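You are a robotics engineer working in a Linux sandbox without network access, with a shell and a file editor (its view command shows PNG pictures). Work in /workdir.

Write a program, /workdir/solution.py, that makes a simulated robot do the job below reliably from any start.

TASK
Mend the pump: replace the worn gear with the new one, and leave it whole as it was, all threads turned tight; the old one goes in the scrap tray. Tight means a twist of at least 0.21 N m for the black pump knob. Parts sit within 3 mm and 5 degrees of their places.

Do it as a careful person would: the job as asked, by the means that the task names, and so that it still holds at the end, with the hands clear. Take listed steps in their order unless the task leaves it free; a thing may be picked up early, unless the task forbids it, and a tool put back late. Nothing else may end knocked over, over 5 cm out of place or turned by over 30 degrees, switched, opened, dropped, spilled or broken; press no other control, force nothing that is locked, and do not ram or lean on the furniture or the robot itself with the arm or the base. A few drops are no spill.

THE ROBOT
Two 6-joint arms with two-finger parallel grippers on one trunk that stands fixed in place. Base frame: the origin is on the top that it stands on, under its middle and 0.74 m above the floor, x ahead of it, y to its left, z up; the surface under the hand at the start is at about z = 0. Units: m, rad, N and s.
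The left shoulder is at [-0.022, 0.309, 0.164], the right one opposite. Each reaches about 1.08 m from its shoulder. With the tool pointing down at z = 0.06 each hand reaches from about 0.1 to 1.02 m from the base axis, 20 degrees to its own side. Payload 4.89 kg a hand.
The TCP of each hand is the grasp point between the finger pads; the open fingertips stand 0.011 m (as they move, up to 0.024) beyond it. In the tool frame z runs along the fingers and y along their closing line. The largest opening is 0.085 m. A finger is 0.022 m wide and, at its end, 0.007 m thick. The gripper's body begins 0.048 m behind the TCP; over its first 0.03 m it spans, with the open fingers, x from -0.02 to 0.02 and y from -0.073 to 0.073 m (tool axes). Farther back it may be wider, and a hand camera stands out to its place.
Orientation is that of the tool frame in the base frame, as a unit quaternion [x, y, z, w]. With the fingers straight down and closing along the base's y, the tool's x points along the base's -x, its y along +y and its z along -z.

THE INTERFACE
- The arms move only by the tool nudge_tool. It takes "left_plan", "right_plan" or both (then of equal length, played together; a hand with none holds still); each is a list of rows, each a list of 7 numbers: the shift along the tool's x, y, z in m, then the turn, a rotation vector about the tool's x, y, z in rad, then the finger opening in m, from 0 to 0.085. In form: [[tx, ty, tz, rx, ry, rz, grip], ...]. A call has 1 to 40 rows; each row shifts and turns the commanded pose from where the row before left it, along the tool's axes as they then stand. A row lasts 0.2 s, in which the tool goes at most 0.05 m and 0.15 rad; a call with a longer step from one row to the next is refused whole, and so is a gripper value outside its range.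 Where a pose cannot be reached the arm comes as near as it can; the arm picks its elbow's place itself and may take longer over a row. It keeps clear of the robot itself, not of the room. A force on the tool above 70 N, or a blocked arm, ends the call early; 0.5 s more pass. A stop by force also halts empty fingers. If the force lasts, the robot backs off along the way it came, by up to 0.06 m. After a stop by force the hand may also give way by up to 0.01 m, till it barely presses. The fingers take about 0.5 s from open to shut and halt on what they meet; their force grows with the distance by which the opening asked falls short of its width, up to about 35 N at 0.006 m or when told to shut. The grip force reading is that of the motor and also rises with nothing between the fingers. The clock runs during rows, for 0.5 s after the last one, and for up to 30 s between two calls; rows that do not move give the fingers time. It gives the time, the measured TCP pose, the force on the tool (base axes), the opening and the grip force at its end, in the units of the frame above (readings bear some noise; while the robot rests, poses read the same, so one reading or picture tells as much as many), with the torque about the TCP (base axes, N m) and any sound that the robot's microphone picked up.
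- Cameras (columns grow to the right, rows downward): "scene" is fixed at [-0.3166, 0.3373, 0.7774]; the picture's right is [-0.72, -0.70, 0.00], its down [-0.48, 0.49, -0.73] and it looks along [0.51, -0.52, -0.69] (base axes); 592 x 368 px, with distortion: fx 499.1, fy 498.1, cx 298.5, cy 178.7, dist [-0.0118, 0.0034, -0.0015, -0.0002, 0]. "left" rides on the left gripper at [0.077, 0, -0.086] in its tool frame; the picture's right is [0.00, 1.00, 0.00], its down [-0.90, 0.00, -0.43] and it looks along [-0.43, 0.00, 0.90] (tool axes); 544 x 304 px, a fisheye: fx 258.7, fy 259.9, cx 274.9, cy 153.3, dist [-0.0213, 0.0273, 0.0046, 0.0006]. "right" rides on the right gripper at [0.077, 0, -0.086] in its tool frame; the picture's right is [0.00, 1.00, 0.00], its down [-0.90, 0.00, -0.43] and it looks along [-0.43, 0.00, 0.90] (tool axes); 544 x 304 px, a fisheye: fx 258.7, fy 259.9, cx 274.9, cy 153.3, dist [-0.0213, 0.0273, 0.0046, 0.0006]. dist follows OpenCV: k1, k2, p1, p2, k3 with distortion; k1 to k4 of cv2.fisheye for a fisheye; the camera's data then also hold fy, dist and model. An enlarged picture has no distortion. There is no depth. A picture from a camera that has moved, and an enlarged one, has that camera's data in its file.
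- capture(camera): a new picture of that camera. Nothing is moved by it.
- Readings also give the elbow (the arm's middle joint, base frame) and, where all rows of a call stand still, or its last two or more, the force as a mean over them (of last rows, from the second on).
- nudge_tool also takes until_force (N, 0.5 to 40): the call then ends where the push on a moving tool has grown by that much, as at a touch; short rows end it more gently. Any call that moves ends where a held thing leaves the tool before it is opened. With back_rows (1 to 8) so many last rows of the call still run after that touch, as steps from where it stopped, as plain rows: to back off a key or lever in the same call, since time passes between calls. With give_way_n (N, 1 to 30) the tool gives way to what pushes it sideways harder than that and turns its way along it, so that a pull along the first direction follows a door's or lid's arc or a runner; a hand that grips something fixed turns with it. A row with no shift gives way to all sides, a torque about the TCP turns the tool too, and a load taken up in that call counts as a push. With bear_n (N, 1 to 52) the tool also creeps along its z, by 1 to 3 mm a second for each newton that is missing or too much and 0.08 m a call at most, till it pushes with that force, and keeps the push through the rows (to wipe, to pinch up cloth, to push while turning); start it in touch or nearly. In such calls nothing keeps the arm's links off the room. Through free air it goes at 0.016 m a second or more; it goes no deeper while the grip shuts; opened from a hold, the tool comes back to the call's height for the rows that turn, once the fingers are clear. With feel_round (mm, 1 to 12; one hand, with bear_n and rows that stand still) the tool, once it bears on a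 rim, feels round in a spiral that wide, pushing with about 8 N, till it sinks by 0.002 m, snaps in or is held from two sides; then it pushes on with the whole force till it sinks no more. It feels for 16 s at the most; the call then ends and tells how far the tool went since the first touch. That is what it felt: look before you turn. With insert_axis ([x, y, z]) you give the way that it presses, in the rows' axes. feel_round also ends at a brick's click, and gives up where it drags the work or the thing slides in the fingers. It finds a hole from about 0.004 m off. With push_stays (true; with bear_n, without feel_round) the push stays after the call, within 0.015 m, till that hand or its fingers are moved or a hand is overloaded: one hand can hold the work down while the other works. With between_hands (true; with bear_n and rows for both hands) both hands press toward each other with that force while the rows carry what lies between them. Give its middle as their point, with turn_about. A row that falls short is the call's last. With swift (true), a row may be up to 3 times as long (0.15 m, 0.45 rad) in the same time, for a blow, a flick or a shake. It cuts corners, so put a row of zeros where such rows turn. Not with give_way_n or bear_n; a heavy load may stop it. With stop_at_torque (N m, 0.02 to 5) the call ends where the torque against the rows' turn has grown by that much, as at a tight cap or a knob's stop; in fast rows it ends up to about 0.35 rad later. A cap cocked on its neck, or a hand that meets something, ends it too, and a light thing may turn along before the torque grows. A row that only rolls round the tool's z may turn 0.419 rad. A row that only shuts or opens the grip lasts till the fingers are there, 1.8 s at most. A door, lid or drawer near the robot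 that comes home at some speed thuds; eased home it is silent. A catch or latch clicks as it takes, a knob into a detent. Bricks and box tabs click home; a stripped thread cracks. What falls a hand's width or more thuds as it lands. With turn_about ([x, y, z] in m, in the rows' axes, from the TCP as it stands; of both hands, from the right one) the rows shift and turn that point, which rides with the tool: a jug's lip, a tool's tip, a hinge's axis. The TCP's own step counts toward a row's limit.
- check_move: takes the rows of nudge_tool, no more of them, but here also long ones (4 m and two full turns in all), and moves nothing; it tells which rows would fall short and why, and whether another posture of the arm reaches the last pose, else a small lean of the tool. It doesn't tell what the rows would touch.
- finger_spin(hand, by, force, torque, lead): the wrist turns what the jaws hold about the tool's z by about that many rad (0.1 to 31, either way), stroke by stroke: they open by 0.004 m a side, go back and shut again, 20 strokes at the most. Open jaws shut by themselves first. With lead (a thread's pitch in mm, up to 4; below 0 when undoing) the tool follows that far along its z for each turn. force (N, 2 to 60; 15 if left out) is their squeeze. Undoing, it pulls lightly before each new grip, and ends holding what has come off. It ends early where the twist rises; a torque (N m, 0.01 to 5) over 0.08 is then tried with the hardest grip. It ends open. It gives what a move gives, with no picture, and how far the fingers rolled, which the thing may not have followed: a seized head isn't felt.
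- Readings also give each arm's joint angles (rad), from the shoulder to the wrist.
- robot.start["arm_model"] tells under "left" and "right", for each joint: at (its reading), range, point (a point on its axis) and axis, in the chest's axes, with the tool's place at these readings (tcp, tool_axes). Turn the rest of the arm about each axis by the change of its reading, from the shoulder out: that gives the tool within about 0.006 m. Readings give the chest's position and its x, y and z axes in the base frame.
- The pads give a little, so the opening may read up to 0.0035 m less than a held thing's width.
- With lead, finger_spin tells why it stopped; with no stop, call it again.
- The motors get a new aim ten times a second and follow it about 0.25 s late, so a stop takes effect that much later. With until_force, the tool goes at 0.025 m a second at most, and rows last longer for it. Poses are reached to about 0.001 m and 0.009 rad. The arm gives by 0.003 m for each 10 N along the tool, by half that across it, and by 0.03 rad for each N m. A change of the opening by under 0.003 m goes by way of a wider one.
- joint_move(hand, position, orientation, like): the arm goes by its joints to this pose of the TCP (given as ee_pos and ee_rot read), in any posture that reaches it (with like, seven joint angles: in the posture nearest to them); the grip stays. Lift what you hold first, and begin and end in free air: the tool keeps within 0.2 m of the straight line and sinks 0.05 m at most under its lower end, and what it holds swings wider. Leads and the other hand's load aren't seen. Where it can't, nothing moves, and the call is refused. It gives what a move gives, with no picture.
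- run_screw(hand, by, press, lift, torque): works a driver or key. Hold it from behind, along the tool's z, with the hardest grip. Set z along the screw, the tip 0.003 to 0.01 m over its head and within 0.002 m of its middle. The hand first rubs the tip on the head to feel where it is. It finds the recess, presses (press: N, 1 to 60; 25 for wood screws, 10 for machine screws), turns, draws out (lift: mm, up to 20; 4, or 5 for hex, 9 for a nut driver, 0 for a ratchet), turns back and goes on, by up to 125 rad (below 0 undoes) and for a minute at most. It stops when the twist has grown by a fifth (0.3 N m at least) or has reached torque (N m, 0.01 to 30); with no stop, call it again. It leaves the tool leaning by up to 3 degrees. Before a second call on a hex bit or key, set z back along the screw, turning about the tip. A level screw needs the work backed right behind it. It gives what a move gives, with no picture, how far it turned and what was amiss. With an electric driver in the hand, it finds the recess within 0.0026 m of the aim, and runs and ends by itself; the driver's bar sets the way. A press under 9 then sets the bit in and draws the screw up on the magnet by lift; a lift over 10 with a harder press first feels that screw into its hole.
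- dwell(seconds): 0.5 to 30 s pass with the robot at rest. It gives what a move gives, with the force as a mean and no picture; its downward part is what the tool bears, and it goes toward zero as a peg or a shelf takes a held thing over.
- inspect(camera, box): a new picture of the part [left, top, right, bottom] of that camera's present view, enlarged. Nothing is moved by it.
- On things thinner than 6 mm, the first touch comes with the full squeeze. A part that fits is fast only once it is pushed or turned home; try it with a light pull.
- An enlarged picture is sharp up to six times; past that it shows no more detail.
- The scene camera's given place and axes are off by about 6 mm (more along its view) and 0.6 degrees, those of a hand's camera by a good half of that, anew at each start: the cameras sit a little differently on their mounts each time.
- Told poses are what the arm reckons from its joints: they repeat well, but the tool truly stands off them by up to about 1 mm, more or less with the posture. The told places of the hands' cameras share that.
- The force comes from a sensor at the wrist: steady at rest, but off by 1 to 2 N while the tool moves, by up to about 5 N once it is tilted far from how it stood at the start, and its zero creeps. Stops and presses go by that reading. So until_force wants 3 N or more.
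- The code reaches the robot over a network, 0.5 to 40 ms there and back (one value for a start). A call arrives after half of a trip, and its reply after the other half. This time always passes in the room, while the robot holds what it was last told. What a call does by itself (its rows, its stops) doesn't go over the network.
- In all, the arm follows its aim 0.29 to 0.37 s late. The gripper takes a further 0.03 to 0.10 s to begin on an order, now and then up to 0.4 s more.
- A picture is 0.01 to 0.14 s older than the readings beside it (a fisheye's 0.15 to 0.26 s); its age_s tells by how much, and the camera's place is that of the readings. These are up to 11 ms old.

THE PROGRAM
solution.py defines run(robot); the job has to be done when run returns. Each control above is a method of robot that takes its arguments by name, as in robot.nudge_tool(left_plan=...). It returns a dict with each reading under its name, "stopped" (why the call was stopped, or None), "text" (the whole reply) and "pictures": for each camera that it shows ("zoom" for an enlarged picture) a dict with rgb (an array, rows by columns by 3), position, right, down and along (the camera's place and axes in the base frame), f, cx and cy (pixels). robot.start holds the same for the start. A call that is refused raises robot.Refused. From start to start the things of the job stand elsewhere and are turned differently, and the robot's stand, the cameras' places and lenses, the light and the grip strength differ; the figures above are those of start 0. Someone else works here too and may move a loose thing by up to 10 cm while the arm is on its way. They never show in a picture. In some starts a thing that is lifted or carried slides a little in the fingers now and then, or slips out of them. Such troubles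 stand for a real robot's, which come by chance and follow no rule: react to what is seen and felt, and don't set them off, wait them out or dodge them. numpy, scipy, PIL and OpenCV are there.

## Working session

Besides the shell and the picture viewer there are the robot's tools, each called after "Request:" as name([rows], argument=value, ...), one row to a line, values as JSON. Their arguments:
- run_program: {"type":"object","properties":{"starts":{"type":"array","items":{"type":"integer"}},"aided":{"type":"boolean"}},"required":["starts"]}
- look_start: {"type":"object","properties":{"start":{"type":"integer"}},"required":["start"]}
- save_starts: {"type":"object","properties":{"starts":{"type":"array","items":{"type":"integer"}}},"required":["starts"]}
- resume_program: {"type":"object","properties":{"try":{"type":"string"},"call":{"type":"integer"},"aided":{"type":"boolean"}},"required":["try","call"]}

Start 0 reads:
time: 0.0
left_ee_pos: [0.3882, 0.0088, 0.3762]
left_ee_rot: [-0.001, 1.0, -0.001, 0.0]
left_contact_force: [0.0, 0.0, 0.0]
left_torque: [0.0, 0.0, 0.0]
left_finger_gap: 0.0852
left_grip_force: 0.1
left_joint angles: [0.639, 0.042, 0.0, 1.454, 1.496, 1.571, 0.641]
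left_elbow: [0.07, 0.404, 0.5889]
right_ee_pos: [0.3857, -0.5479, 0.3408]
right_ee_rot: [0.0, 1.0, 0.0, 0.001]
right_contact_force: [0.0, 0.0, 0.0]
right_torque: [0.0, 0.0, 0.0]
right_finger_gap: 0.0852
right_grip_force: 0.0
right_joint angles: [-0.77, -0.407, 0.0, 1.906, 1.499, 1.571, -0.768]
right_elbow: [-0.056, -0.298, 0.554]
chest position: [-0.0001, -0.0001, 0.164]
chest axes: [[1.0, 0.0004, 0.0], [-0.0004, 1.0, 0.0], [0.0, 0.0, 1.0]]
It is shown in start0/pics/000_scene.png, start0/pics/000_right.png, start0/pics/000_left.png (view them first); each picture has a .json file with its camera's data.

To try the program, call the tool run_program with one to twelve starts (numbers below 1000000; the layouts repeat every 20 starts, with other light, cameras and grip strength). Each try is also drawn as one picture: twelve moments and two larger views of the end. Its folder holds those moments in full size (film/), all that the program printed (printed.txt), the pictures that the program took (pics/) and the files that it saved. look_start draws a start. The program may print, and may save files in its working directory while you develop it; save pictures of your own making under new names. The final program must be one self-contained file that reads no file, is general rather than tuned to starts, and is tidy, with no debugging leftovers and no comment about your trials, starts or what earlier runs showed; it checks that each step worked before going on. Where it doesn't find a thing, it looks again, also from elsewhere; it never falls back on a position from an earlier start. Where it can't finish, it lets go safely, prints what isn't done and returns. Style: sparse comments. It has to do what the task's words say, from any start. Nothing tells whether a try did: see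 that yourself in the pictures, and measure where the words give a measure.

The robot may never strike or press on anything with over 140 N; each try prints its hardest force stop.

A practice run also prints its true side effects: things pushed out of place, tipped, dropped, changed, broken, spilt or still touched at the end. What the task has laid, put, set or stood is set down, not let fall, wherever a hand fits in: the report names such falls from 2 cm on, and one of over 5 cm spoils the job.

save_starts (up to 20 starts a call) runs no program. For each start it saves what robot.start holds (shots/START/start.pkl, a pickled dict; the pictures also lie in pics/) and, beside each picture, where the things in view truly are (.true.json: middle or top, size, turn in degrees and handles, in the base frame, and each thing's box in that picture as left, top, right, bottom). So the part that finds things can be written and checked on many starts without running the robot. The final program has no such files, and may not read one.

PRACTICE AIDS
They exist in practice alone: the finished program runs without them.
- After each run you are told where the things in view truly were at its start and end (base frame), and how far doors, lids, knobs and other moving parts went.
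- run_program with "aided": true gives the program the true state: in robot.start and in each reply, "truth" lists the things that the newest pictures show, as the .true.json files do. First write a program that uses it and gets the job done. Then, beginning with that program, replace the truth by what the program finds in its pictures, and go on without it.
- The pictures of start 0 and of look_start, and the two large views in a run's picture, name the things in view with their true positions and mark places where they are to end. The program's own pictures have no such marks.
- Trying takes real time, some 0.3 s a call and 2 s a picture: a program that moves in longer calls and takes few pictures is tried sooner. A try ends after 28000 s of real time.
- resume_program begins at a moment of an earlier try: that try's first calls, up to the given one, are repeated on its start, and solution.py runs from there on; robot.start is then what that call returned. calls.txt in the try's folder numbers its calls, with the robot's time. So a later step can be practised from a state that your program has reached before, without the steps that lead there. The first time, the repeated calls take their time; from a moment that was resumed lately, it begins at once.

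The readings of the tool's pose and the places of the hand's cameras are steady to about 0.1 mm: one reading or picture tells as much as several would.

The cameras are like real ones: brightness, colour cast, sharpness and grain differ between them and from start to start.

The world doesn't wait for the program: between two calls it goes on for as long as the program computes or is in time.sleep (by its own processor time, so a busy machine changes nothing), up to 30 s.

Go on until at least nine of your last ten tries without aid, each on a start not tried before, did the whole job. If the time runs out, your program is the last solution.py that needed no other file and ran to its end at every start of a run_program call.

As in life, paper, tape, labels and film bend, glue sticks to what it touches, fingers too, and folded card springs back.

```bash
cd /workdir; ls -laR . | head -50; cat start0/pics/*.json; nproc; free -g; python3 -c "import cv2, numpy, scipy; print(cv2.__version__, numpy.__version__, scipy.__version__)"; python3 --version
```

```text
.:
total 16
drwxr-xr-x  4 agent agent 4096 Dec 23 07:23 .
drwxr-xr-x 22 root  root  4096 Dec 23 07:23 ..
drwxr-xr-x  2 agent agent 4096 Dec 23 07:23 pics
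drwxr-xr-x  3 agent agent 4096 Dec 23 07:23 start0

./pics:
total 8
drwxr-xr-x 2 agent agent 4096 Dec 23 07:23 .
drwxr-xr-x 4 agent agent 4096 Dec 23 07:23 ..

./start0:
total 12
drwxr-xr-x 3 agent agent 4096 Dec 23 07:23 .
drwxr-xr-x 4 agent agent 4096 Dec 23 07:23 ..
drwxr-xr-x 2 agent agent 4096 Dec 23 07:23 pics

./start0/pics:
total 804
drwxr-xr-x 2 agent agent   4096 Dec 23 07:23 .
drwxr-xr-x 3 agent agent   4096 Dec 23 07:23 ..
-rw-r--r-- 1 agent agent    272 Jan  1  1970 000_left.json
-rw-r--r-- 1 agent agent 226074 Jan  1  1970 000_left.png
-rw-r--r-- 1 agent agent    267 Jan  1  1970 000_right.json
-rw-r--r-- 1 agent agent 219255 Jan  1  1970 000_right.png
-rw-r--r-- 1 agent agent    277 Jan  1  1970 000_scene.json
-rw-r--r-- 1 agent agent 349645 Jan  1  1970 000_scene.png
{"position": [0.311, 0.0085, 0.4619], "right": [-0.0017, 1.0, -0.0018], "down": [0.9027, 0.0023, 0.4302], "along": [0.4302, -0.0009, -0.9027], "f": 258.7, "cx": 274.9, "cy": 153.3, "fy": 259.9, "dist": [-0.0213, 0.0273, 0.0046, 0.0006], "model": "fisheye", "age_s": 0.199}{"position": [0.3084, -0.5479, 0.4262], "right": [0.0004, 1.0, -0.0009], "down": [0.9023, 0.0, 0.431], "along": [0.431, -0.001, -0.9023], "f": 258.7, "cx": 274.9, "cy": 153.3, "fy": 259.9, "dist": [-0.0213, 0.0273, 0.0046, 0.0006], "model": "fisheye", "age_s": 0.224}{"position": [-0.3166, 0.3373, 0.7774], "right": [-0.7158, -0.6983, 0.0], "down": [-0.48, 0.492, -0.7263], "along": [0.5072, -0.5198, -0.6874], "f": 499.1, "cx": 298.5, "cy": 178.7, "fy": 498.1, "dist": [-0.0118, 0.0034, -0.0015, -0.0002, 0], "model": "radial", "age_s": 0.089}2
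               total        used        free      shared  buff/cache   available
Mem:               3           0           3           0           0           3
Swap:              0           0           0
4.12.0 2.3.5 1.16.1
Python 3.13.15
```

View /workdir/start0/pics/000_scene.png

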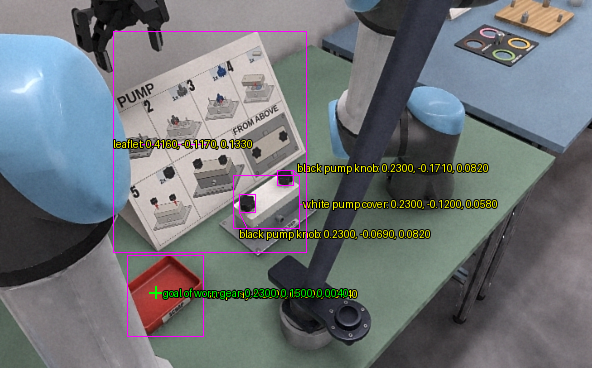

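View /workdir/start0/pics/000_right.png

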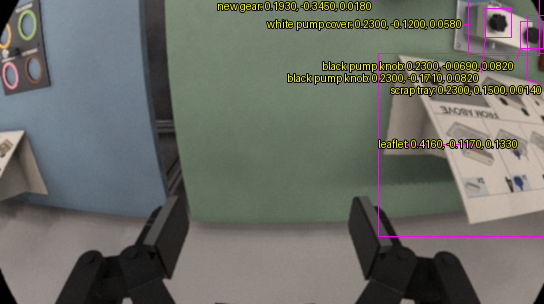

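View /workdir/start0/pics/000_left.png

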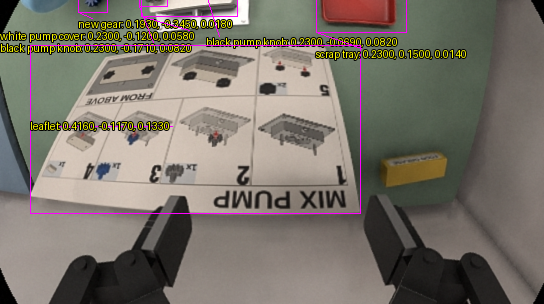

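Request:
save_starts(starts=[0,1,2,3,4,5,6,7,8,9,10,11,12,13,14,15,16,17,18,19])

```text
shots/0: start.pkl, pics/000_scene.true.json, pics/000_right.true.json, pics/000_left.true.json
shots/1: start.pkl, pics/000_scene.true.json, pics/000_right.true.json, pics/000_left.true.json
shots/2: start.pkl, pics/000_scene.true.json, pics/000_right.true.json, pics/000_left.true.json
shots/3: start.pkl, pics/000_scene.true.json, pics/000_right.true.json, pics/000_left.true.json
shots/4: start.pkl, pics/000_scene.true.json, pics/000_right.true.json, pics/000_left.true.json
shots/5: start.pkl, pics/000_scene.true.json, pics/000_right.true.json, pics/000_left.true.json
shots/6: start.pkl, pics/000_scene.true.json, pics/000_right.true.json, pics/000_left.true.json
shots/7: start.pkl, pics/000_scene.true.json, pics/000_right.true.json, pics/000_left.true.json
shots/8: start.pkl, pics/000_scene.true.json, pics/000_right.true.json, pics/000_left.true.json
shots/9: start.pkl, pics/000_scene.true.json, pics/000_right.true.json, pics/000_left.true.json
shots/10: start.pkl, pics/000_scene.true.json, pics/000_right.true.json, pics/000_left.true.json
shots/11: start.pkl, pics/000_scene.true.json, pics/000_right.true.json, pics/000_left.true.json
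shots/12: start.pkl, pics/000_scene.true.json, pics/000_right.true.json, pics/000_left.true.json
shots/13: start.pkl, pics/000_scene.true.json, pics/000_right.true.json, pics/000_left.true.json
shots/14: start.pkl, pics/000_scene.true.json, pics/000_right.true.json, pics/000_left.true.json
shots/15: start.pkl, pics/000_scene.true.json, pics/000_right.true.json, pics/000_left.true.json
shots/16: start.pkl, pics/000_scene.true.json, pics/000_right.true.json, pics/000_left.true.json
shots/17: start.pkl, pics/000_scene.true.json, pics/000_right.true.json, pics/000_left.true.json
shots/18: start.pkl, pics/000_scene.true.json, pics/000_right.true.json, pics/000_left.true.json
shots/19: start.pkl, pics/000_scene.true.json, pics/000_right.true.json, pics/000_left.true.json
```

```bash
cd /workdir; ls shots/0/pics; for f in shots/0/pics/*.true.json; do echo $f; cat $f; echo; done; python3 -c "
import pickle
d=pickle.load(open('shots/0/start.pkl','rb'))
for k,v in d.items():
    if k=='pictures':
        for c,p in v.items(): print(c,{a:(b if a!='rgb' else b.shape) for a,b in p.items()})
    else: print(k,repr(v))
"
```

```text
000_left.json
000_left.png
000_left.true.json
000_right.json
000_right.png
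000_right.true.json
000_scene.json
000_scene.png
000_scene.true.json
shots/0/pics/000_left.true.json
{"time_s": 0.0, "things": [{"name": "new gear", "centre": [0.193, -0.345, 0.018], "size": [0.039, 0.038, 0.036], "yaw": 46.0, "tilt": 0, "foot_top_z": [0.0, 0.036], "box": [78, -17, 107, 12]}, {"name": "white pump cover", "centre": [0.23, -0.12, 0.058], "size": [0.132, 0.056, 0.024], "yaw": -90.0, "tilt": 0, "foot_top_z": [0.046, 0.07], "box": [141, -33, 237, 16]}, {"name": "black pump knob", "centre": [0.23, -0.069, 0.082], "size": [0.032, 0.032, 0.023], "yaw": -90.0, "tilt": 0, "foot_top_z": [0.07, 0.093], "box": [206, -28, 233, -5]}, {"name": "black pump knob", "centre": [0.23, -0.171, 0.082], "size": [0.032, 0.032, 0.023], "yaw": -90.0, "tilt": 0, "foot_top_z": [0.07, 0.093], "box": [139, -20, 167, 6]}, {"name": "scrap tray", "top": [0.23, 0.15, 0.004], "size": [0.124, 0.094], "yaw": -87.0}, {"name": "leaflet", "centre": [0.416, -0.117, 0.133], "size": [0.42, 0.193, 0.265], "yaw": -90.0, "tilt": 0, "foot_top_z": [0.0, 0.265], "box": [30, 45, 360, 213]}, {"name": "scrap tray", "centre": [0.23, 0.15, 0.014], "size": [0.13, 0.1, 0.028], "yaw": -87.0, "tilt": 0, "foot_top_z": [0.0, 0.028], "box": [316, -40, 406, 32]}]}
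shots/0/pics/000_right.true.json
{"time_s": 0.0, "things": [{"name": "new gear", "centre": [0.193, -0.345, 0.018], "size": [0.039, 0.038, 0.036], "yaw": 46.0, "tilt": 0, "foot_top_z": [0.0, 0.036], "box": [378, -31, 408, -2]}, {"name": "white pump cover", "centre": [0.23, -0.12, 0.058], "size": [0.132, 0.056, 0.024], "yaw": -90.0, "tilt": 0, "foot_top_z": [0.046, 0.07], "box": [468, -2, 539, 55]}, {"name": "black pump knob", "centre": [0.23, -0.069, 0.082], "size": [0.032, 0.032, 0.023], "yaw": -90.0, "tilt": 0, "foot_top_z": [0.07, 0.093], "box": [520, 21, 543, 48]}, {"name": "black pump knob", "centre": [0.23, -0.171, 0.082], "size": [0.032, 0.032, 0.023], "yaw": -90.0, "tilt": 0, "foot_top_z": [0.07, 0.093], "box": [485, 8, 511, 37]}, {"name": "scrap tray", "top": [0.23, 0.15, 0.004], "size": [0.124, 0.094], "yaw": -87.0}, {"name": "leaflet", "centre": [0.416, -0.117, 0.133], "size": [0.42, 0.193, 0.265], "yaw": -90.0, "tilt": 0, "foot_top_z": [0.0, 0.265], "box": [378, 53, 575, 236]}, {"name": "scrap tray", "centre": [0.23, 0.15, 0.014], "size": [0.13, 0.1, 0.028], "yaw": -87.0, "tilt": 0, "foot_top_z": [0.0, 0.028], "box": [527, 15, 572, 79]}]}
shots/0/pics/000_scene.true.json
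{"time_s": 0.0, "things": [{"name": "new gear", "centre": [0.193, -0.345, 0.018], "size": [0.039, 0.038, 0.036], "yaw": 46.0, "tilt": 0, "foot_top_z": [0.0, 0.036]}, {"name": "white pump cover", "centre": [0.23, -0.12, 0.058], "size": [0.132, 0.056, 0.024], "yaw": -90.0, "tilt": 0, "foot_top_z": [0.046, 0.07], "box": [233, 175, 299, 228]}, {"name": "black pump knob", "centre": [0.23, -0.069, 0.082], "size": [0.032, 0.032, 0.023], "yaw": -90.0, "tilt": 0, "foot_top_z": [0.07, 0.093], "box": [239, 194, 255, 212]}, {"name": "black pump knob", "centre": [0.23, -0.171, 0.082], "size": [0.032, 0.032, 0.023], "yaw": -90.0, "tilt": 0, "foot_top_z": [0.07, 0.093], "box": [277, 170, 293, 185]}, {"name": "scrap tray", "top": [0.23, 0.15, 0.004], "size": [0.124, 0.094], "yaw": -87.0}, {"name": "leaflet", "centre": [0.416, -0.117, 0.133], "size": [0.42, 0.193, 0.265], "yaw": -90.0, "tilt": 0, "foot_top_z": [0.0, 0.265], "box": [113, 31, 306, 252]}, {"name": "scrap tray", "centre": [0.23, 0.15, 0.014], "size": [0.13, 0.1, 0.028], "yaw": -87.0, "tilt": 0, "foot_top_z": [0.0, 0.028], "box": [127, 255, 203, 336]}]}
stopped None
text 'time: 0.0\nleft_ee_pos: [0.3882, 0.0088, 0.3762]\nleft_ee_rot: [-0.001, 1.0, -0.001, 0.0]\nleft_contact_force: [0.0, 0.0, 0.0]\nleft_torque: [0.0, 0.0, 0.0]\nleft_finger_gap: 0.0852\nleft_grip_force: 0.1\nleft_joint angles: [0.639, 0.042, 0.0, 1.454, 1.496, 1.571, 0.641]\nleft_elbow: [0.07, 0.404, 0.5889]\nright_ee_pos: [0.3857, -0.5479, 0.3408]\nright_ee_rot: [0.0, 1.0, 0.0, 0.001]\nright_contact_force: [0.0, 0.0, 0.0]\nright_torque: [0.0, 0.0, 0.0]\nright_finger_gap: 0.0852\nright_grip_force: 0.0\nright_joint angles: [-0.77, -0.407, 0.0, 1.906, 1.499, 1.571, -0.768]\nright_elbow: [-0.056, -0.298, 0.554]\nchest position: [-0.0001, -0.0001, 0.164]\nchest axes: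 [[1.0, 0.0004, 0.0], [-0.0004, 1.0, 0.0], [0.0, 0.0, 1.0]]'
time 0.0
left_ee_pos [0.3882, 0.0088, 0.3762]
left_ee_rot [-0.001, 1.0, -0.001, 0.0]
left_contact_force [0.0, 0.0, 0.0]
left_torque [0.0, 0.0, 0.0]
left_finger_gap 0.0852
left_grip_force 0.1
left_joint angles [0.639, 0.042, 0.0, 1.454, 1.496, 1.571, 0.641]
left_elbow [0.07, 0.404, 0.5889]
right_ee_pos [0.3857, -0.5479, 0.3408]
right_ee_rot [0.0, 1.0, 0.0, 0.001]
right_contact_force [0.0, 0.0, 0.0]
right_torque [0.0, 0.0, 0.0]
right_finger_gap 0.0852
right_grip_force 0.0
right_joint angles [-0.77, -0.407, 0.0, 1.906, 1.499, 1.571, -0.768]
right_elbow [-0.056, -0.298, 0.554]
chest position [-0.0001, -0.0001, 0.164]
chest axes [[1.0, 0.0004, 0.0], [-0.0004, 1.0, 0.0], [0.0, 0.0, 1.0]]
scene {'position': array([-0.3166,  0.3373,  0.7774]), 'right': array([-0.7158, -0.6983,  0.    ]), 'down': array([-0.48  ,  0.492 , -0.7263]), 'along': array([ 0.5072, -0.5198, -0.6874]), 'f': 499.1, 'cx': 298.5, 'cy': 178.7, 'fy': 498.1, 'dist': array([-0.0118,  0.0034, -0.0015, -0.0002,  0.    ]), 'model': 'radial', 'age_s': 0.089, 'rgb': (368, 592, 3)}
right {'position': array([ 0.3084, -0.5479,  0.4262]), 'right': array([ 4.e-04,  1.e+00, -9.e-04]), 'down': array([0.9023, 0.    , 0.431 ]), 'along': array([ 0.431 , -0.001 , -0.9023]), 'f': 258.7, 'cx': 274.9, 'cy': 153.3, 'fy': 259.9, 'dist': array([-0.0213,  0.0273,  0.0046,  0.0006]), 'model': 'fisheye', 'age_s': 0.224, 'rgb': (304, 544, 3)}
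left {'position': array([0.311 , 0.0085, 0.4619]), 'right': array([-0.0017,  1.    , -0.0018]), 'down': array([0.9027, 0.0023, 0.4302]), 'along': array([ 4.302e-01, -9.000e-04, -9.027e-01]), 'f': 258.7, 'cx': 274.9, 'cy': 153.3, 'fy': 259.9, 'dist': array([-0.0213,  0.0273,  0.0046,  0.0006]), 'model': 'fisheye', 'age_s': 0.199, 'rgb': (304, 544, 3)}
arm_model {'left': {'at': [0.63966, 0.04206, 0.0, 1.45316, 1.49592, 1.56992, 0.64036], 'range': [[-2.96706, 2.96706], [-1.65806, 1.95477], [0.0, 0.0], [0.03491, 2.86234], [-1.15192, 4.76475], [-2.96706, 2.96706], [-3.05433, 3.05433]], 'point': [[0.06, 0.42, 0.0], [-0.0224, 0.3093, 0.0], [-0.0224, 0.3093, 0.0], [0.0702, 0.4037, 0.4247], [0.3838, 0.1704, 0.4542], [0.308, 0.0685, 0.4542], [0.3882, 0.0087, 0.3543]], 'axis': [[0.0, 0.0, -1.0], [0.5969, 0.8023, 0.0], [0.0, 0.0, 0.0], [0.5969, 0.8023, 0.0], [-0.5969, -0.8023, 0.0], [0.8023, -0.5969, 0.0007], [-0.0001, 0.0011, 1.0]], 'slides': [False, False, False, False, False, False, False], 'tcp': [0.3882, 0.0086, 0.2123], 'tool_axes': [[-1.0, -0.0008, -0.0001], [-0.0008, 1.0, -0.0011], [0.0001, -0.0011, -1.0]]}, 'right': {'at': [-0.76917, -0.40701, 0.0, 1.9052, 1.49906, 1.57027, -0.76794], 'range': [[-2.96706, 2.96706], [-1.65806, 1.95477], [0.0, 0.0], [0.03491, 2.86234], [-1.15192, 4.76475], [-2.96706, 2.96706], [-3.05433, 3.05433]], 'point': [[0.06, -0.42, 0.0], [0.156, -0.3209, 0.0], [0.156, -0.3209, 0.0], [-0.056, -0.2979, 0.3903], [0.2249, -0.5699, 0.4188], [0.3132, -0.4786, 0.4188], [0.3852, -0.5482, 0.3189]], 'axis': [[0.0, 0.0, 1.0], [0.6956, 0.7185, 0.0], [0.0, 0.0, 0.0], [0.6956, 0.7185, 0.0], [-0.6956, -0.7185, 0.0], [-0.7185, 0.6956, -0.001], [0.001, -0.0003, -1.0]], 'slides': [False, False, False, False, False, False, False], 'tcp': [0.3853, -0.5483, 0.1768], 'tool_axes':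 [[-1.0, 0.0012, -0.001], [0.0012, 1.0, -0.0003], [0.001, -0.0003, -1.0]]}}
```

```bash
cd /workdir; cat > t_list.py <<'E'
import json,pickle,glob
import numpy as np
from PIL import Image
for s in range(20):
    d=pickle.load(open(f'shots/{s}/start.pkl','rb'))
    th={}
    for c in ['scene','left','right']:
        for t in json.load(open(f'shots/{s}/pics/000_{c}.true.json'))['things']:
            key=(t['name'],tuple(t.get('centre',t.get('top'))))
            th.setdefault(key,[t,[]])
            if 'box' in t: th[key][1].append(c)
    print('---',s,d['left_ee_pos'],d['right_ee_pos'],d['pictures']['scene']['position'],d['chest position'])
    for k,(t,c) in th.items():
        print('   ',k,t['size'],t['yaw'],c)
for c in ['scene','left','right']:
    ims=[Image.open(f'shots/{s}/pics/000_{c}.png') for s in range(20)]
    w,h=ims[0].size
    for part in range(2):
        M=Image.new('RGB',(w*3,h*4))
        for i,im in enumerate(ims[part*10:part*10+10]): M.paste(im,((i%3)*w,(i//3)*h))
        M.save(f'/tmp/m_{c}{part}.png')
E
python3 t_list.py
```

```text
--- 0 [0.3882, 0.0088, 0.3762] [0.3857, -0.5479, 0.3408] [-0.3166  0.3373  0.7774] [-0.0001, -0.0001, 0.164]
    ('new gear', (0.193, -0.345, 0.018)) [0.039, 0.038, 0.036] 46.0 ['left', 'right']
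    ('white pump cover', (0.23, -0.12, 0.058)) [0.132, 0.056, 0.024] -90.0 ['scene', 'left', 'right']
    ('black pump knob', (0.23, -0.069, 0.082)) [0.032, 0.032, 0.023] -90.0 ['scene', 'left', 'right']
    ('black pump knob', (0.23, -0.171, 0.082)) [0.032, 0.032, 0.023] -90.0 ['scene', 'left', 'right']
    ('scrap tray', (0.23, 0.15, 0.004)) [0.124, 0.094] -87.0 []
    ('leaflet', (0.416, -0.117, 0.133)) [0.42, 0.193, 0.265] -90.0 ['scene', 'left', 'right']
    ('scrap tray', (0.23, 0.15, 0.014)) [0.13, 0.1, 0.028] -87.0 ['scene', 'left', 'right']
--- 1 [0.5149, 0.2221, 0.3774] [0.4884, -0.2759, 0.3375] [-0.0143  0.1122  1.0019] [0.0, 0.0001, 0.164]
    ('new gear', (0.224, -0.227, 0.018)) [0.039, 0.038, 0.036] -68.0 ['scene', 'left', 'right']
    ('white pump cover', (0.23, -0.02, 0.058)) [0.132, 0.056, 0.024] -90.0 ['scene', 'left', 'right']
    ('black pump knob', (0.23, 0.031, 0.082)) [0.032, 0.032, 0.023] -90.0 ['scene', 'left', 'right']
    ('black pump knob', (0.23, -0.071, 0.082)) [0.032, 0.032, 0.023] -90.0 ['scene', 'left', 'right']
    ('scrap tray', (0.23, 0.25, 0.004)) [0.124, 0.094] -87.0 []
    ('leaflet', (0.455, -0.152, 0.133)) [0.42, 0.193, 0.265] -101.0 ['scene', 'left', 'right']
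    ('grease carton', (0.56, 0.41, 0.02)) [0.15, 0.045, 0.04] -82.0 ['scene', 'left', 'right']
--- 2 [0.5374, 0.1632, 0.3226] [0.4991, -0.257, 0.3565] [-0.3787 -0.4197  0.5285] [-0.0001, 0.0, 0.1639]
    ('new gear', (0.231, -0.189, 0.018)) [0.039, 0.038, 0.036] -20.0 ['left', 'right']
    ('white pump cover', (0.23, -0.02, 0.058)) [0.132, 0.056, 0.024] -90.0 ['scene', 'left', 'right']
    ('black pump knob', (0.23, 0.031, 0.082)) [0.032, 0.032, 0.023] -90.0 ['scene', 'left', 'right']
    ('black pump knob', (0.23, -0.071, 0.082)) [0.032, 0.032, 0.023] -90.0 ['scene', 'left', 'right']
    ('scrap tray', (0.23, 0.25, 0.004)) [0.124, 0.094] -87.0 []
    ('leaflet', (0.494, 0.088, 0.133)) [0.42, 0.193, 0.265] -102.0 ['scene', 'left', 'right']
    ('grease carton', (0.56, 0.41, 0.02)) [0.15, 0.045, 0.04] -82.0 ['scene', 'left', 'right']
    ('scrap tray', (0.23, 0.25, 0.014)) [0.13, 0.1, 0.028] -87.0 ['scene', 'left', 'right']
--- 3 [0.4612, 0.1157, 0.3777] [0.5385, -0.471, 0.302] [-0.4067  0.371   0.7517] [0.0001, -0.0, 0.1639]
    ('new gear', (0.109, -0.188, 0.018)) [0.039, 0.038, 0.036] 152.0 ['scene', 'left']
    ('white pump cover', (0.23, -0.07, 0.058)) [0.132, 0.056, 0.024] -90.0 ['scene', 'left', 'right']
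    ('black pump knob', (0.23, -0.019, 0.082)) [0.032, 0.032, 0.023] -90.0 ['scene', 'left']
    ('black pump knob', (0.23, -0.121, 0.082)) [0.032, 0.032, 0.023] -90.0 ['scene', 'left', 'right']
    ('scrap tray', (0.23, 0.2, 0.004)) [0.124, 0.094] -87.0 []
    ('leaflet', (0.481, -0.047, 0.133)) [0.42, 0.193, 0.265] -72.0 ['scene', 'left', 'right']
    ('scrap tray', (0.23, 0.2, 0.014)) [0.13, 0.1, 0.028] -87.0 ['scene', 'left']
    ('grease carton', (0.56, 0.36, 0.02)) [0.15, 0.045, 0.04] -82.0 ['scene', 'left']
--- 4 [0.4738, -0.0312, 0.2833] [0.5334, -0.5131, 0.2905] [ 0.0053 -0.813   0.7595] [-0.0001, -0.0001, 0.1639]
    ('new gear', (0.239, -0.313, 0.018)) [0.039, 0.038, 0.036] 118.0 ['scene', 'left', 'right']
    ('white pump cover', (0.28, -0.12, 0.058)) [0.132, 0.056, 0.024] -90.0 ['scene', 'left', 'right']
    ('black pump knob', (0.28, -0.069, 0.082)) [0.032, 0.032, 0.023] -90.0 ['scene', 'left', 'right']
    ('black pump knob', (0.28, -0.171, 0.082)) [0.032, 0.032, 0.023] -90.0 ['scene', 'left', 'right']
    ('scrap tray', (0.28, 0.15, 0.004)) [0.124, 0.094] -87.0 []
    ('leaflet', (0.573, -0.081, 0.133)) [0.42, 0.193, 0.265] -79.0 ['scene', 'left', 'right']
    ('scrap tray', (0.28, 0.15, 0.014)) [0.13, 0.1, 0.028] -87.0 ['scene', 'left', 'right']
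--- 5 [0.5213, 0.2074, 0.3661] [0.516, -0.2198, 0.312] [-0.1045 -0.0092  0.8314] [-0.0001, -0.0001, 0.1639]
    ('new gear', (0.222, -0.271, 0.018)) [0.039, 0.038, 0.036] -138.0 ['scene', 'left', 'right']
    ('white pump cover', (0.18, -0.02, 0.058)) [0.132, 0.056, 0.024] -90.0 ['scene', 'left', 'right']
    ('black pump knob', (0.18, 0.031, 0.082)) [0.032, 0.032, 0.023] -90.0 ['scene', 'left', 'right']
    ('black pump knob', (0.18, -0.071, 0.082)) [0.032, 0.032, 0.023] -90.0 ['scene', 'left', 'right']
    ('scrap tray', (0.18, 0.25, 0.004)) [0.124, 0.094] -87.0 []
    ('leaflet', (0.421, 0.088, 0.133)) [0.42, 0.193, 0.265] -83.0 ['scene', 'left', 'right']
    ('grease carton', (0.51, 0.41, 0.02)) [0.15, 0.045, 0.04] -82.0 ['scene', 'left']
--- 6 [0.5218, 0.2071, 0.348] [0.5021, -0.2515, 0.3509] [ 0.0709 -0.6526  0.7081] [-0.0, 0.0001, 0.1639]
    ('new gear', (0.258, -0.205, 0.018)) [0.039, 0.038, 0.036] -94.0 ['scene', 'left', 'right']
    ('white pump cover', (0.18, -0.02, 0.058)) [0.132, 0.056, 0.024] -90.0 ['scene', 'left', 'right']
    ('black pump knob', (0.18, 0.031, 0.082)) [0.032, 0.032, 0.023] -90.0 ['scene', 'left', 'right']
    ('black pump knob', (0.18, -0.071, 0.082)) [0.032, 0.032, 0.023] -90.0 ['scene', 'left', 'right']
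    ('scrap tray', (0.18, 0.25, 0.004)) [0.124, 0.094] -87.0 []
    ('leaflet', (0.486, -0.032, 0.133)) [0.42, 0.193, 0.265] -84.0 ['scene', 'left', 'right']
    ('grease carton', (0.51, 0.41, 0.02)) [0.15, 0.045, 0.04] -82.0 ['scene', 'left', 'right']
--- 7 [0.5754, 0.4132, 0.3816] [0.5387, -0.1552, 0.3563] [ 0.1645 -0.6244  0.6253] [0.0, 0.0, 0.164]
    ('new gear', (0.362, 0.041, 0.018)) [0.039, 0.038, 0.036] -108.0 ['scene', 'left', 'right']
    ('white pump cover', (0.28, 0.03, 0.058)) [0.132, 0.056, 0.024] -90.0 ['scene', 'left', 'right']
    ('black pump knob', (0.28, 0.081, 0.082)) [0.032, 0.032, 0.023] -90.0 ['scene', 'left', 'right']
    ('black pump knob', (0.28, -0.021, 0.082)) [0.032, 0.032, 0.023] -90.0 ['scene', 'left', 'right']
    ('scrap tray', (0.283, 0.167, 0.004)) [0.124, 0.094] 1.0 []
    ('leaflet', (0.55, 0.067, 0.133)) [0.42, 0.193, 0.265] -78.0 ['scene', 'left', 'right']
    ('grease carton', (0.61, 0.46, 0.02)) [0.15, 0.045, 0.04] -82.0 ['scene', 'left']
--- 8 [0.475, -0.0274, 0.2755] [0.4789, -0.477, 0.2939] [-0.0367 -0.7612  0.718 ] [-0.0001, -0.0001, 0.164]
    ('new gear', (0.387, -0.343, 0.018)) [0.039, 0.038, 0.036] 130.0 ['scene', 'left', 'right']
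    ('white pump cover', (0.28, -0.12, 0.058)) [0.132, 0.056, 0.024] -90.0 ['scene', 'left', 'right']
    ('black pump knob', (0.28, -0.069, 0.082)) [0.032, 0.032, 0.023] -90.0 ['scene', 'left', 'right']
    ('black pump knob', (0.28, -0.171, 0.082)) [0.032, 0.032, 0.023] -90.0 ['scene', 'left', 'right']
    ('scrap tray', (0.28, 0.15, 0.004)) [0.124, 0.094] -87.0 []
    ('leaflet', (0.559, -0.074, 0.133)) [0.42, 0.193, 0.265] -94.0 ['scene', 'left', 'right']
    ('scrap tray', (0.28, 0.15, 0.014)) [0.13, 0.1, 0.028] -87.0 ['scene', 'left', 'right']
    ('grease carton', (0.61, 0.31, 0.02)) [0.15, 0.045, 0.04] -82.0 ['scene', 'left', 'right']
--- 9 [0.5426, 0.4266, 0.3401] [0.547, -0.1246, 0.3353] [0.095  0.1233 1.0211] [0.0, -0.0002, 0.164]
    ('new gear', (0.392, 0.102, 0.018)) [0.039, 0.038, 0.036] 52.0 ['scene', 'left', 'right']
    ('white pump cover', (0.28, 0.03, 0.058)) [0.132, 0.056, 0.024] -90.0 ['scene', 'left', 'right']
    ('black pump knob', (0.28, 0.081, 0.082)) [0.032, 0.032, 0.023] -90.0 ['scene', 'left', 'right']
    ('black pump knob', (0.28, -0.021, 0.082)) [0.032, 0.032, 0.023] -90.0 ['scene', 'left', 'right']
    ('scrap tray', (0.28, 0.3, 0.004)) [0.124, 0.094] -87.0 []
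    ('leaflet', (0.586, 0.032, 0.133)) [0.42, 0.193, 0.265] -93.0 ['scene', 'left', 'right']
    ('grease carton', (0.61, 0.46, 0.02)) [0.15, 0.045, 0.04] -82.0 ['scene', 'left', 'right']
    ('scrap tray', (0.28, 0.3, 0.014)) [0.13, 0.1, 0.028] -87.0 ['scene', 'left', 'right']
--- 10 [0.5484, 0.1188, 0.3151] [0.5655, -0.3767, 0.2796] [ 0.0916 -0.7236  0.716 ] [0.0001, -0.0001, 0.1641]
    ('new gear', (0.434, -0.07, 0.018)) [0.039, 0.038, 0.036] -110.0 ['scene', 'left', 'right']
    ('white pump cover', (0.28, -0.07, 0.058)) [0.132, 0.056, 0.024] -90.0 ['scene', 'left', 'right']
    ('black pump knob', (0.28, -0.019, 0.082)) [0.032, 0.032, 0.023] -90.0 ['scene', 'left', 'right']
    ('black pump knob', (0.28, -0.121, 0.082)) [0.032, 0.032, 0.023] -90.0 ['scene', 'left', 'right']
    ('scrap tray', (0.28, 0.2, 0.004)) [0.124, 0.094] -87.0 []
    ('leaflet', (0.594, -0.189, 0.133)) [0.42, 0.193, 0.265] -85.0 ['scene', 'left', 'right']
    ('grease carton', (0.61, 0.36, 0.02)) [0.15, 0.045, 0.04] -82.0 ['left', 'right']
    ('scrap tray', (0.28, 0.2, 0.014)) [0.13, 0.1, 0.028] -87.0 ['scene', 'left', 'right']
--- 11 [0.6203, 0.2536, 0.3142] [0.5065, -0.2415, 0.2868] [-0.0749 -0.6563  0.5213] [0.0, -0.0001, 0.164]
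    ('new gear', (0.353, -0.125, 0.018)) [0.039, 0.038, 0.036] 100.0 ['scene', 'left', 'right']
    ('white pump cover', (0.23, -0.02, 0.058)) [0.132, 0.056, 0.024] -90.0 ['scene', 'left', 'right']
    ('black pump knob', (0.23, 0.031, 0.082)) [0.032, 0.032, 0.023] -90.0 ['scene', 'right']
    ('black pump knob', (0.23, -0.071, 0.082)) [0.032, 0.032, 0.023] -90.0 ['scene', 'right']
    ('scrap tray', (0.23, 0.25, 0.004)) [0.124, 0.094] -87.0 []
    ('leaflet', (0.533, -0.008, 0.133)) [0.42, 0.193, 0.265] -97.0 ['scene', 'left', 'right']
    ('grease carton', (0.56, 0.41, 0.02)) [0.15, 0.045, 0.04] -82.0 ['scene', 'left', 'right']
--- 12 [0.56, 0.0036, 0.3566] [0.4893, -0.5627, 0.2747] [-0.0923 -0.0016  0.8407] [0.0002, 0.0001, 0.1639]
    ('new gear', (0.169, -0.278, 0.018)) [0.039, 0.038, 0.036] -114.0 ['scene', 'left', 'right']
    ('white pump cover', (0.28, -0.12, 0.058)) [0.132, 0.056, 0.024] -90.0 ['scene', 'left', 'right']
    ('black pump knob', (0.28, -0.069, 0.082)) [0.032, 0.032, 0.023] -90.0 ['scene', 'left']
    ('black pump knob', (0.28, -0.171, 0.082)) [0.032, 0.032, 0.023] -90.0 ['scene', 'left', 'right']
    ('scrap tray', (0.28, 0.15, 0.004)) [0.124, 0.094] -87.0 []
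    ('leaflet', (0.505, -0.048, 0.133)) [0.42, 0.193, 0.265] -104.0 ['scene', 'left', 'right']
--- 13 [0.5555, 0.5851, 0.2961] [0.3876, 0.0282, 0.3241] [ 0.0426 -0.2802  0.8395] [0.0002, -0.0002, 0.1641]
    ('new gear', (0.186, 0.133, 0.018)) [0.039, 0.038, 0.036] 172.0 ['scene', 'left', 'right']
    ('white pump cover', (0.28, 0.08, 0.058)) [0.132, 0.056, 0.024] -90.0 ['scene', 'left', 'right']
    ('black pump knob', (0.28, 0.131, 0.082)) [0.032, 0.032, 0.023] -90.0 ['scene', 'right']
    ('black pump knob', (0.28, 0.029, 0.082)) [0.032, 0.032, 0.023] -90.0 ['scene', 'right']
    ('scrap tray', (0.28, 0.35, 0.004)) [0.124, 0.094] -87.0 []
    ('grease carton', (0.61, 0.51, 0.02)) [0.15, 0.045, 0.04] -82.0 ['scene', 'left', 'right']
    ('leaflet', (0.564, 0.191, 0.133)) [0.42, 0.193, 0.265] -83.0 ['scene', 'left', 'right']
--- 14 [0.4806, 0.5195, 0.3625] [0.5134, -0.2818, 0.2718] [-0.1089  0.0355  0.8359] [-0.0001, 0.0002, 0.1641]
    ('new gear', (0.19, -0.051, 0.018)) [0.039, 0.038, 0.036] 46.0 ['scene', 'left', 'right']
    ('white pump cover', (0.18, 0.08, 0.058)) [0.132, 0.056, 0.024] -90.0 ['scene', 'left', 'right']
    ('black pump knob', (0.18, 0.131, 0.082)) [0.032, 0.032, 0.023] -90.0 ['scene', 'left']
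    ('black pump knob', (0.18, 0.029, 0.082)) [0.032, 0.032, 0.023] -90.0 ['scene', 'left']
    ('scrap tray', (0.18, 0.35, 0.004)) [0.124, 0.094] -87.0 []
    ('grease carton', (0.51, 0.51, 0.02)) [0.15, 0.045, 0.04] -82.0 ['scene', 'left']
--- 15 [0.5912, 0.3254, 0.3176] [0.513, -0.2821, 0.2719] [-0.26   -0.458   0.7293] [0.0, -0.0001, 0.164]
    ('new gear', (0.186, -0.201, 0.018)) [0.039, 0.038, 0.036] -5.0 ['right']
    ('white pump cover', (0.18, 0.03, 0.058)) [0.132, 0.056, 0.024] -90.0 ['scene', 'right']
    ('black pump knob', (0.18, 0.081, 0.082)) [0.032, 0.032, 0.023] -90.0 ['scene']
    ('black pump knob', (0.18, -0.021, 0.082)) [0.032, 0.032, 0.023] -90.0 ['scene']
    ('scrap tray', (0.18, 0.3, 0.004)) [0.124, 0.094] -87.0 []
    ('grease carton', (0.51, 0.46, 0.02)) [0.15, 0.045, 0.04] -82.0 ['scene', 'left', 'right']
    ('leaflet', (0.369, 0.094, 0.133)) [0.42, 0.193, 0.265] -95.0 ['scene', 'left', 'right']
--- 16 [0.3888, -0.0134, 0.3671] [0.5166, -0.4929, 0.295] [-0.6401  0.4569  1.5755] [-0.0, -0.0001, 0.164]
    ('new gear', (0.105, -0.262, 0.018)) [0.039, 0.038, 0.036] -103.0 ['scene', 'left']
    ('white pump cover', (0.13, -0.07, 0.058)) [0.132, 0.056, 0.024] -90.0 ['scene', 'left']
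    ('black pump knob', (0.13, -0.019, 0.082)) [0.032, 0.032, 0.023] -90.0 ['scene', 'left']
    ('black pump knob', (0.13, -0.121, 0.082)) [0.032, 0.032, 0.023] -90.0 ['scene', 'left']
    ('scrap tray', (0.13, 0.2, 0.004)) [0.124, 0.094] -87.0 []
    ('leaflet', (0.427, -0.139, 0.133)) [0.42, 0.193, 0.265] -80.0 ['scene', 'left', 'right']
--- 17 [0.5526, 0.0967, 0.2787] [0.6205, -0.4569, 0.3464] [-0.1037  0.0205  0.8341] [-0.0001, 0.0, 0.1641]
    ('new gear', (0.134, -0.151, 0.018)) [0.039, 0.038, 0.036] 104.0 ['scene']
    ('white pump cover', (0.23, -0.07, 0.058)) [0.132, 0.056, 0.024] -90.0 ['scene', 'left', 'right']
    ('black pump knob', (0.23, -0.019, 0.082)) [0.032, 0.032, 0.023] -90.0 ['scene']
    ('black pump knob', (0.23, -0.121, 0.082)) [0.032, 0.032, 0.023] -90.0 ['scene']
    ('scrap tray', (0.23, 0.2, 0.004)) [0.124, 0.094] -87.0 []
    ('leaflet', (0.491, -0.082, 0.133)) [0.42, 0.193, 0.265] -90.0 ['scene', 'left', 'right']
    ('grease carton', (0.56, 0.36, 0.02)) [0.15, 0.045, 0.04] -82.0 ['scene', 'left', 'right']
    ('scrap tray', (0.23, 0.2, 0.014)) [0.13, 0.1, 0.028] -87.0 ['scene', 'left']
--- 18 [0.5607, -0.0222, 0.3223] [0.5671, -0.574, 0.2842] [-0.0872 -0.0081  0.8463] [-0.0001, -0.0001, 0.1641]
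    ('new gear', (0.285, -0.284, 0.018)) [0.039, 0.038, 0.036] -171.0 ['scene', 'left', 'right']
    ('white pump cover', (0.23, -0.12, 0.058)) [0.132, 0.056, 0.024] -90.0 ['scene', 'left', 'right']
    ('black pump knob', (0.23, -0.069, 0.082)) [0.032, 0.032, 0.023] -90.0 ['scene', 'left']
    ('black pump knob', (0.23, -0.171, 0.082)) [0.032, 0.032, 0.023] -90.0 ['scene', 'left']
    ('scrap tray', (0.23, 0.15, 0.004)) [0.124, 0.094] -87.0 []
    ('leaflet', (0.504, -0.109, 0.133)) [0.42, 0.193, 0.265] -89.0 ['scene', 'left', 'right']
    ('grease carton', (0.56, 0.31, 0.02)) [0.15, 0.045, 0.04] -82.0 ['scene', 'left']
--- 19 [0.4591, 0.4673, 0.2864] [0.3886, 0.0151, 0.3502] [-0.0558 -0.2644  0.8609] [0.0, -0.0001, 0.1639]
    ('new gear', (0.251, -0.108, 0.018)) [0.039, 0.038, 0.036] 75.0 ['scene', 'left', 'right']
    ('white pump cover', (0.23, 0.08, 0.058)) [0.132, 0.056, 0.024] -90.0 ['scene', 'left', 'right']
    ('black pump knob', (0.23, 0.131, 0.082)) [0.032, 0.032, 0.023] -90.0 ['scene', 'left', 'right']
    ('black pump knob', (0.23, 0.029, 0.082)) [0.032, 0.032, 0.023] -90.0 ['scene', 'left', 'right']
    ('scrap tray', (0.23, 0.35, 0.004)) [0.124, 0.094] -87.0 []
    ('leaflet', (0.432, 0.024, 0.133)) [0.42, 0.193, 0.265] -89.0 ['scene', 'left', 'right']
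    ('grease carton', (0.56, 0.51, 0.02)) [0.15, 0.045, 0.04] -82.0 ['scene', 'left', 'right']
    ('scrap tray', (0.23, 0.35, 0.014)) [0.13, 0.1, 0.028] -87.0 ['scene', 'left', 'right']
```

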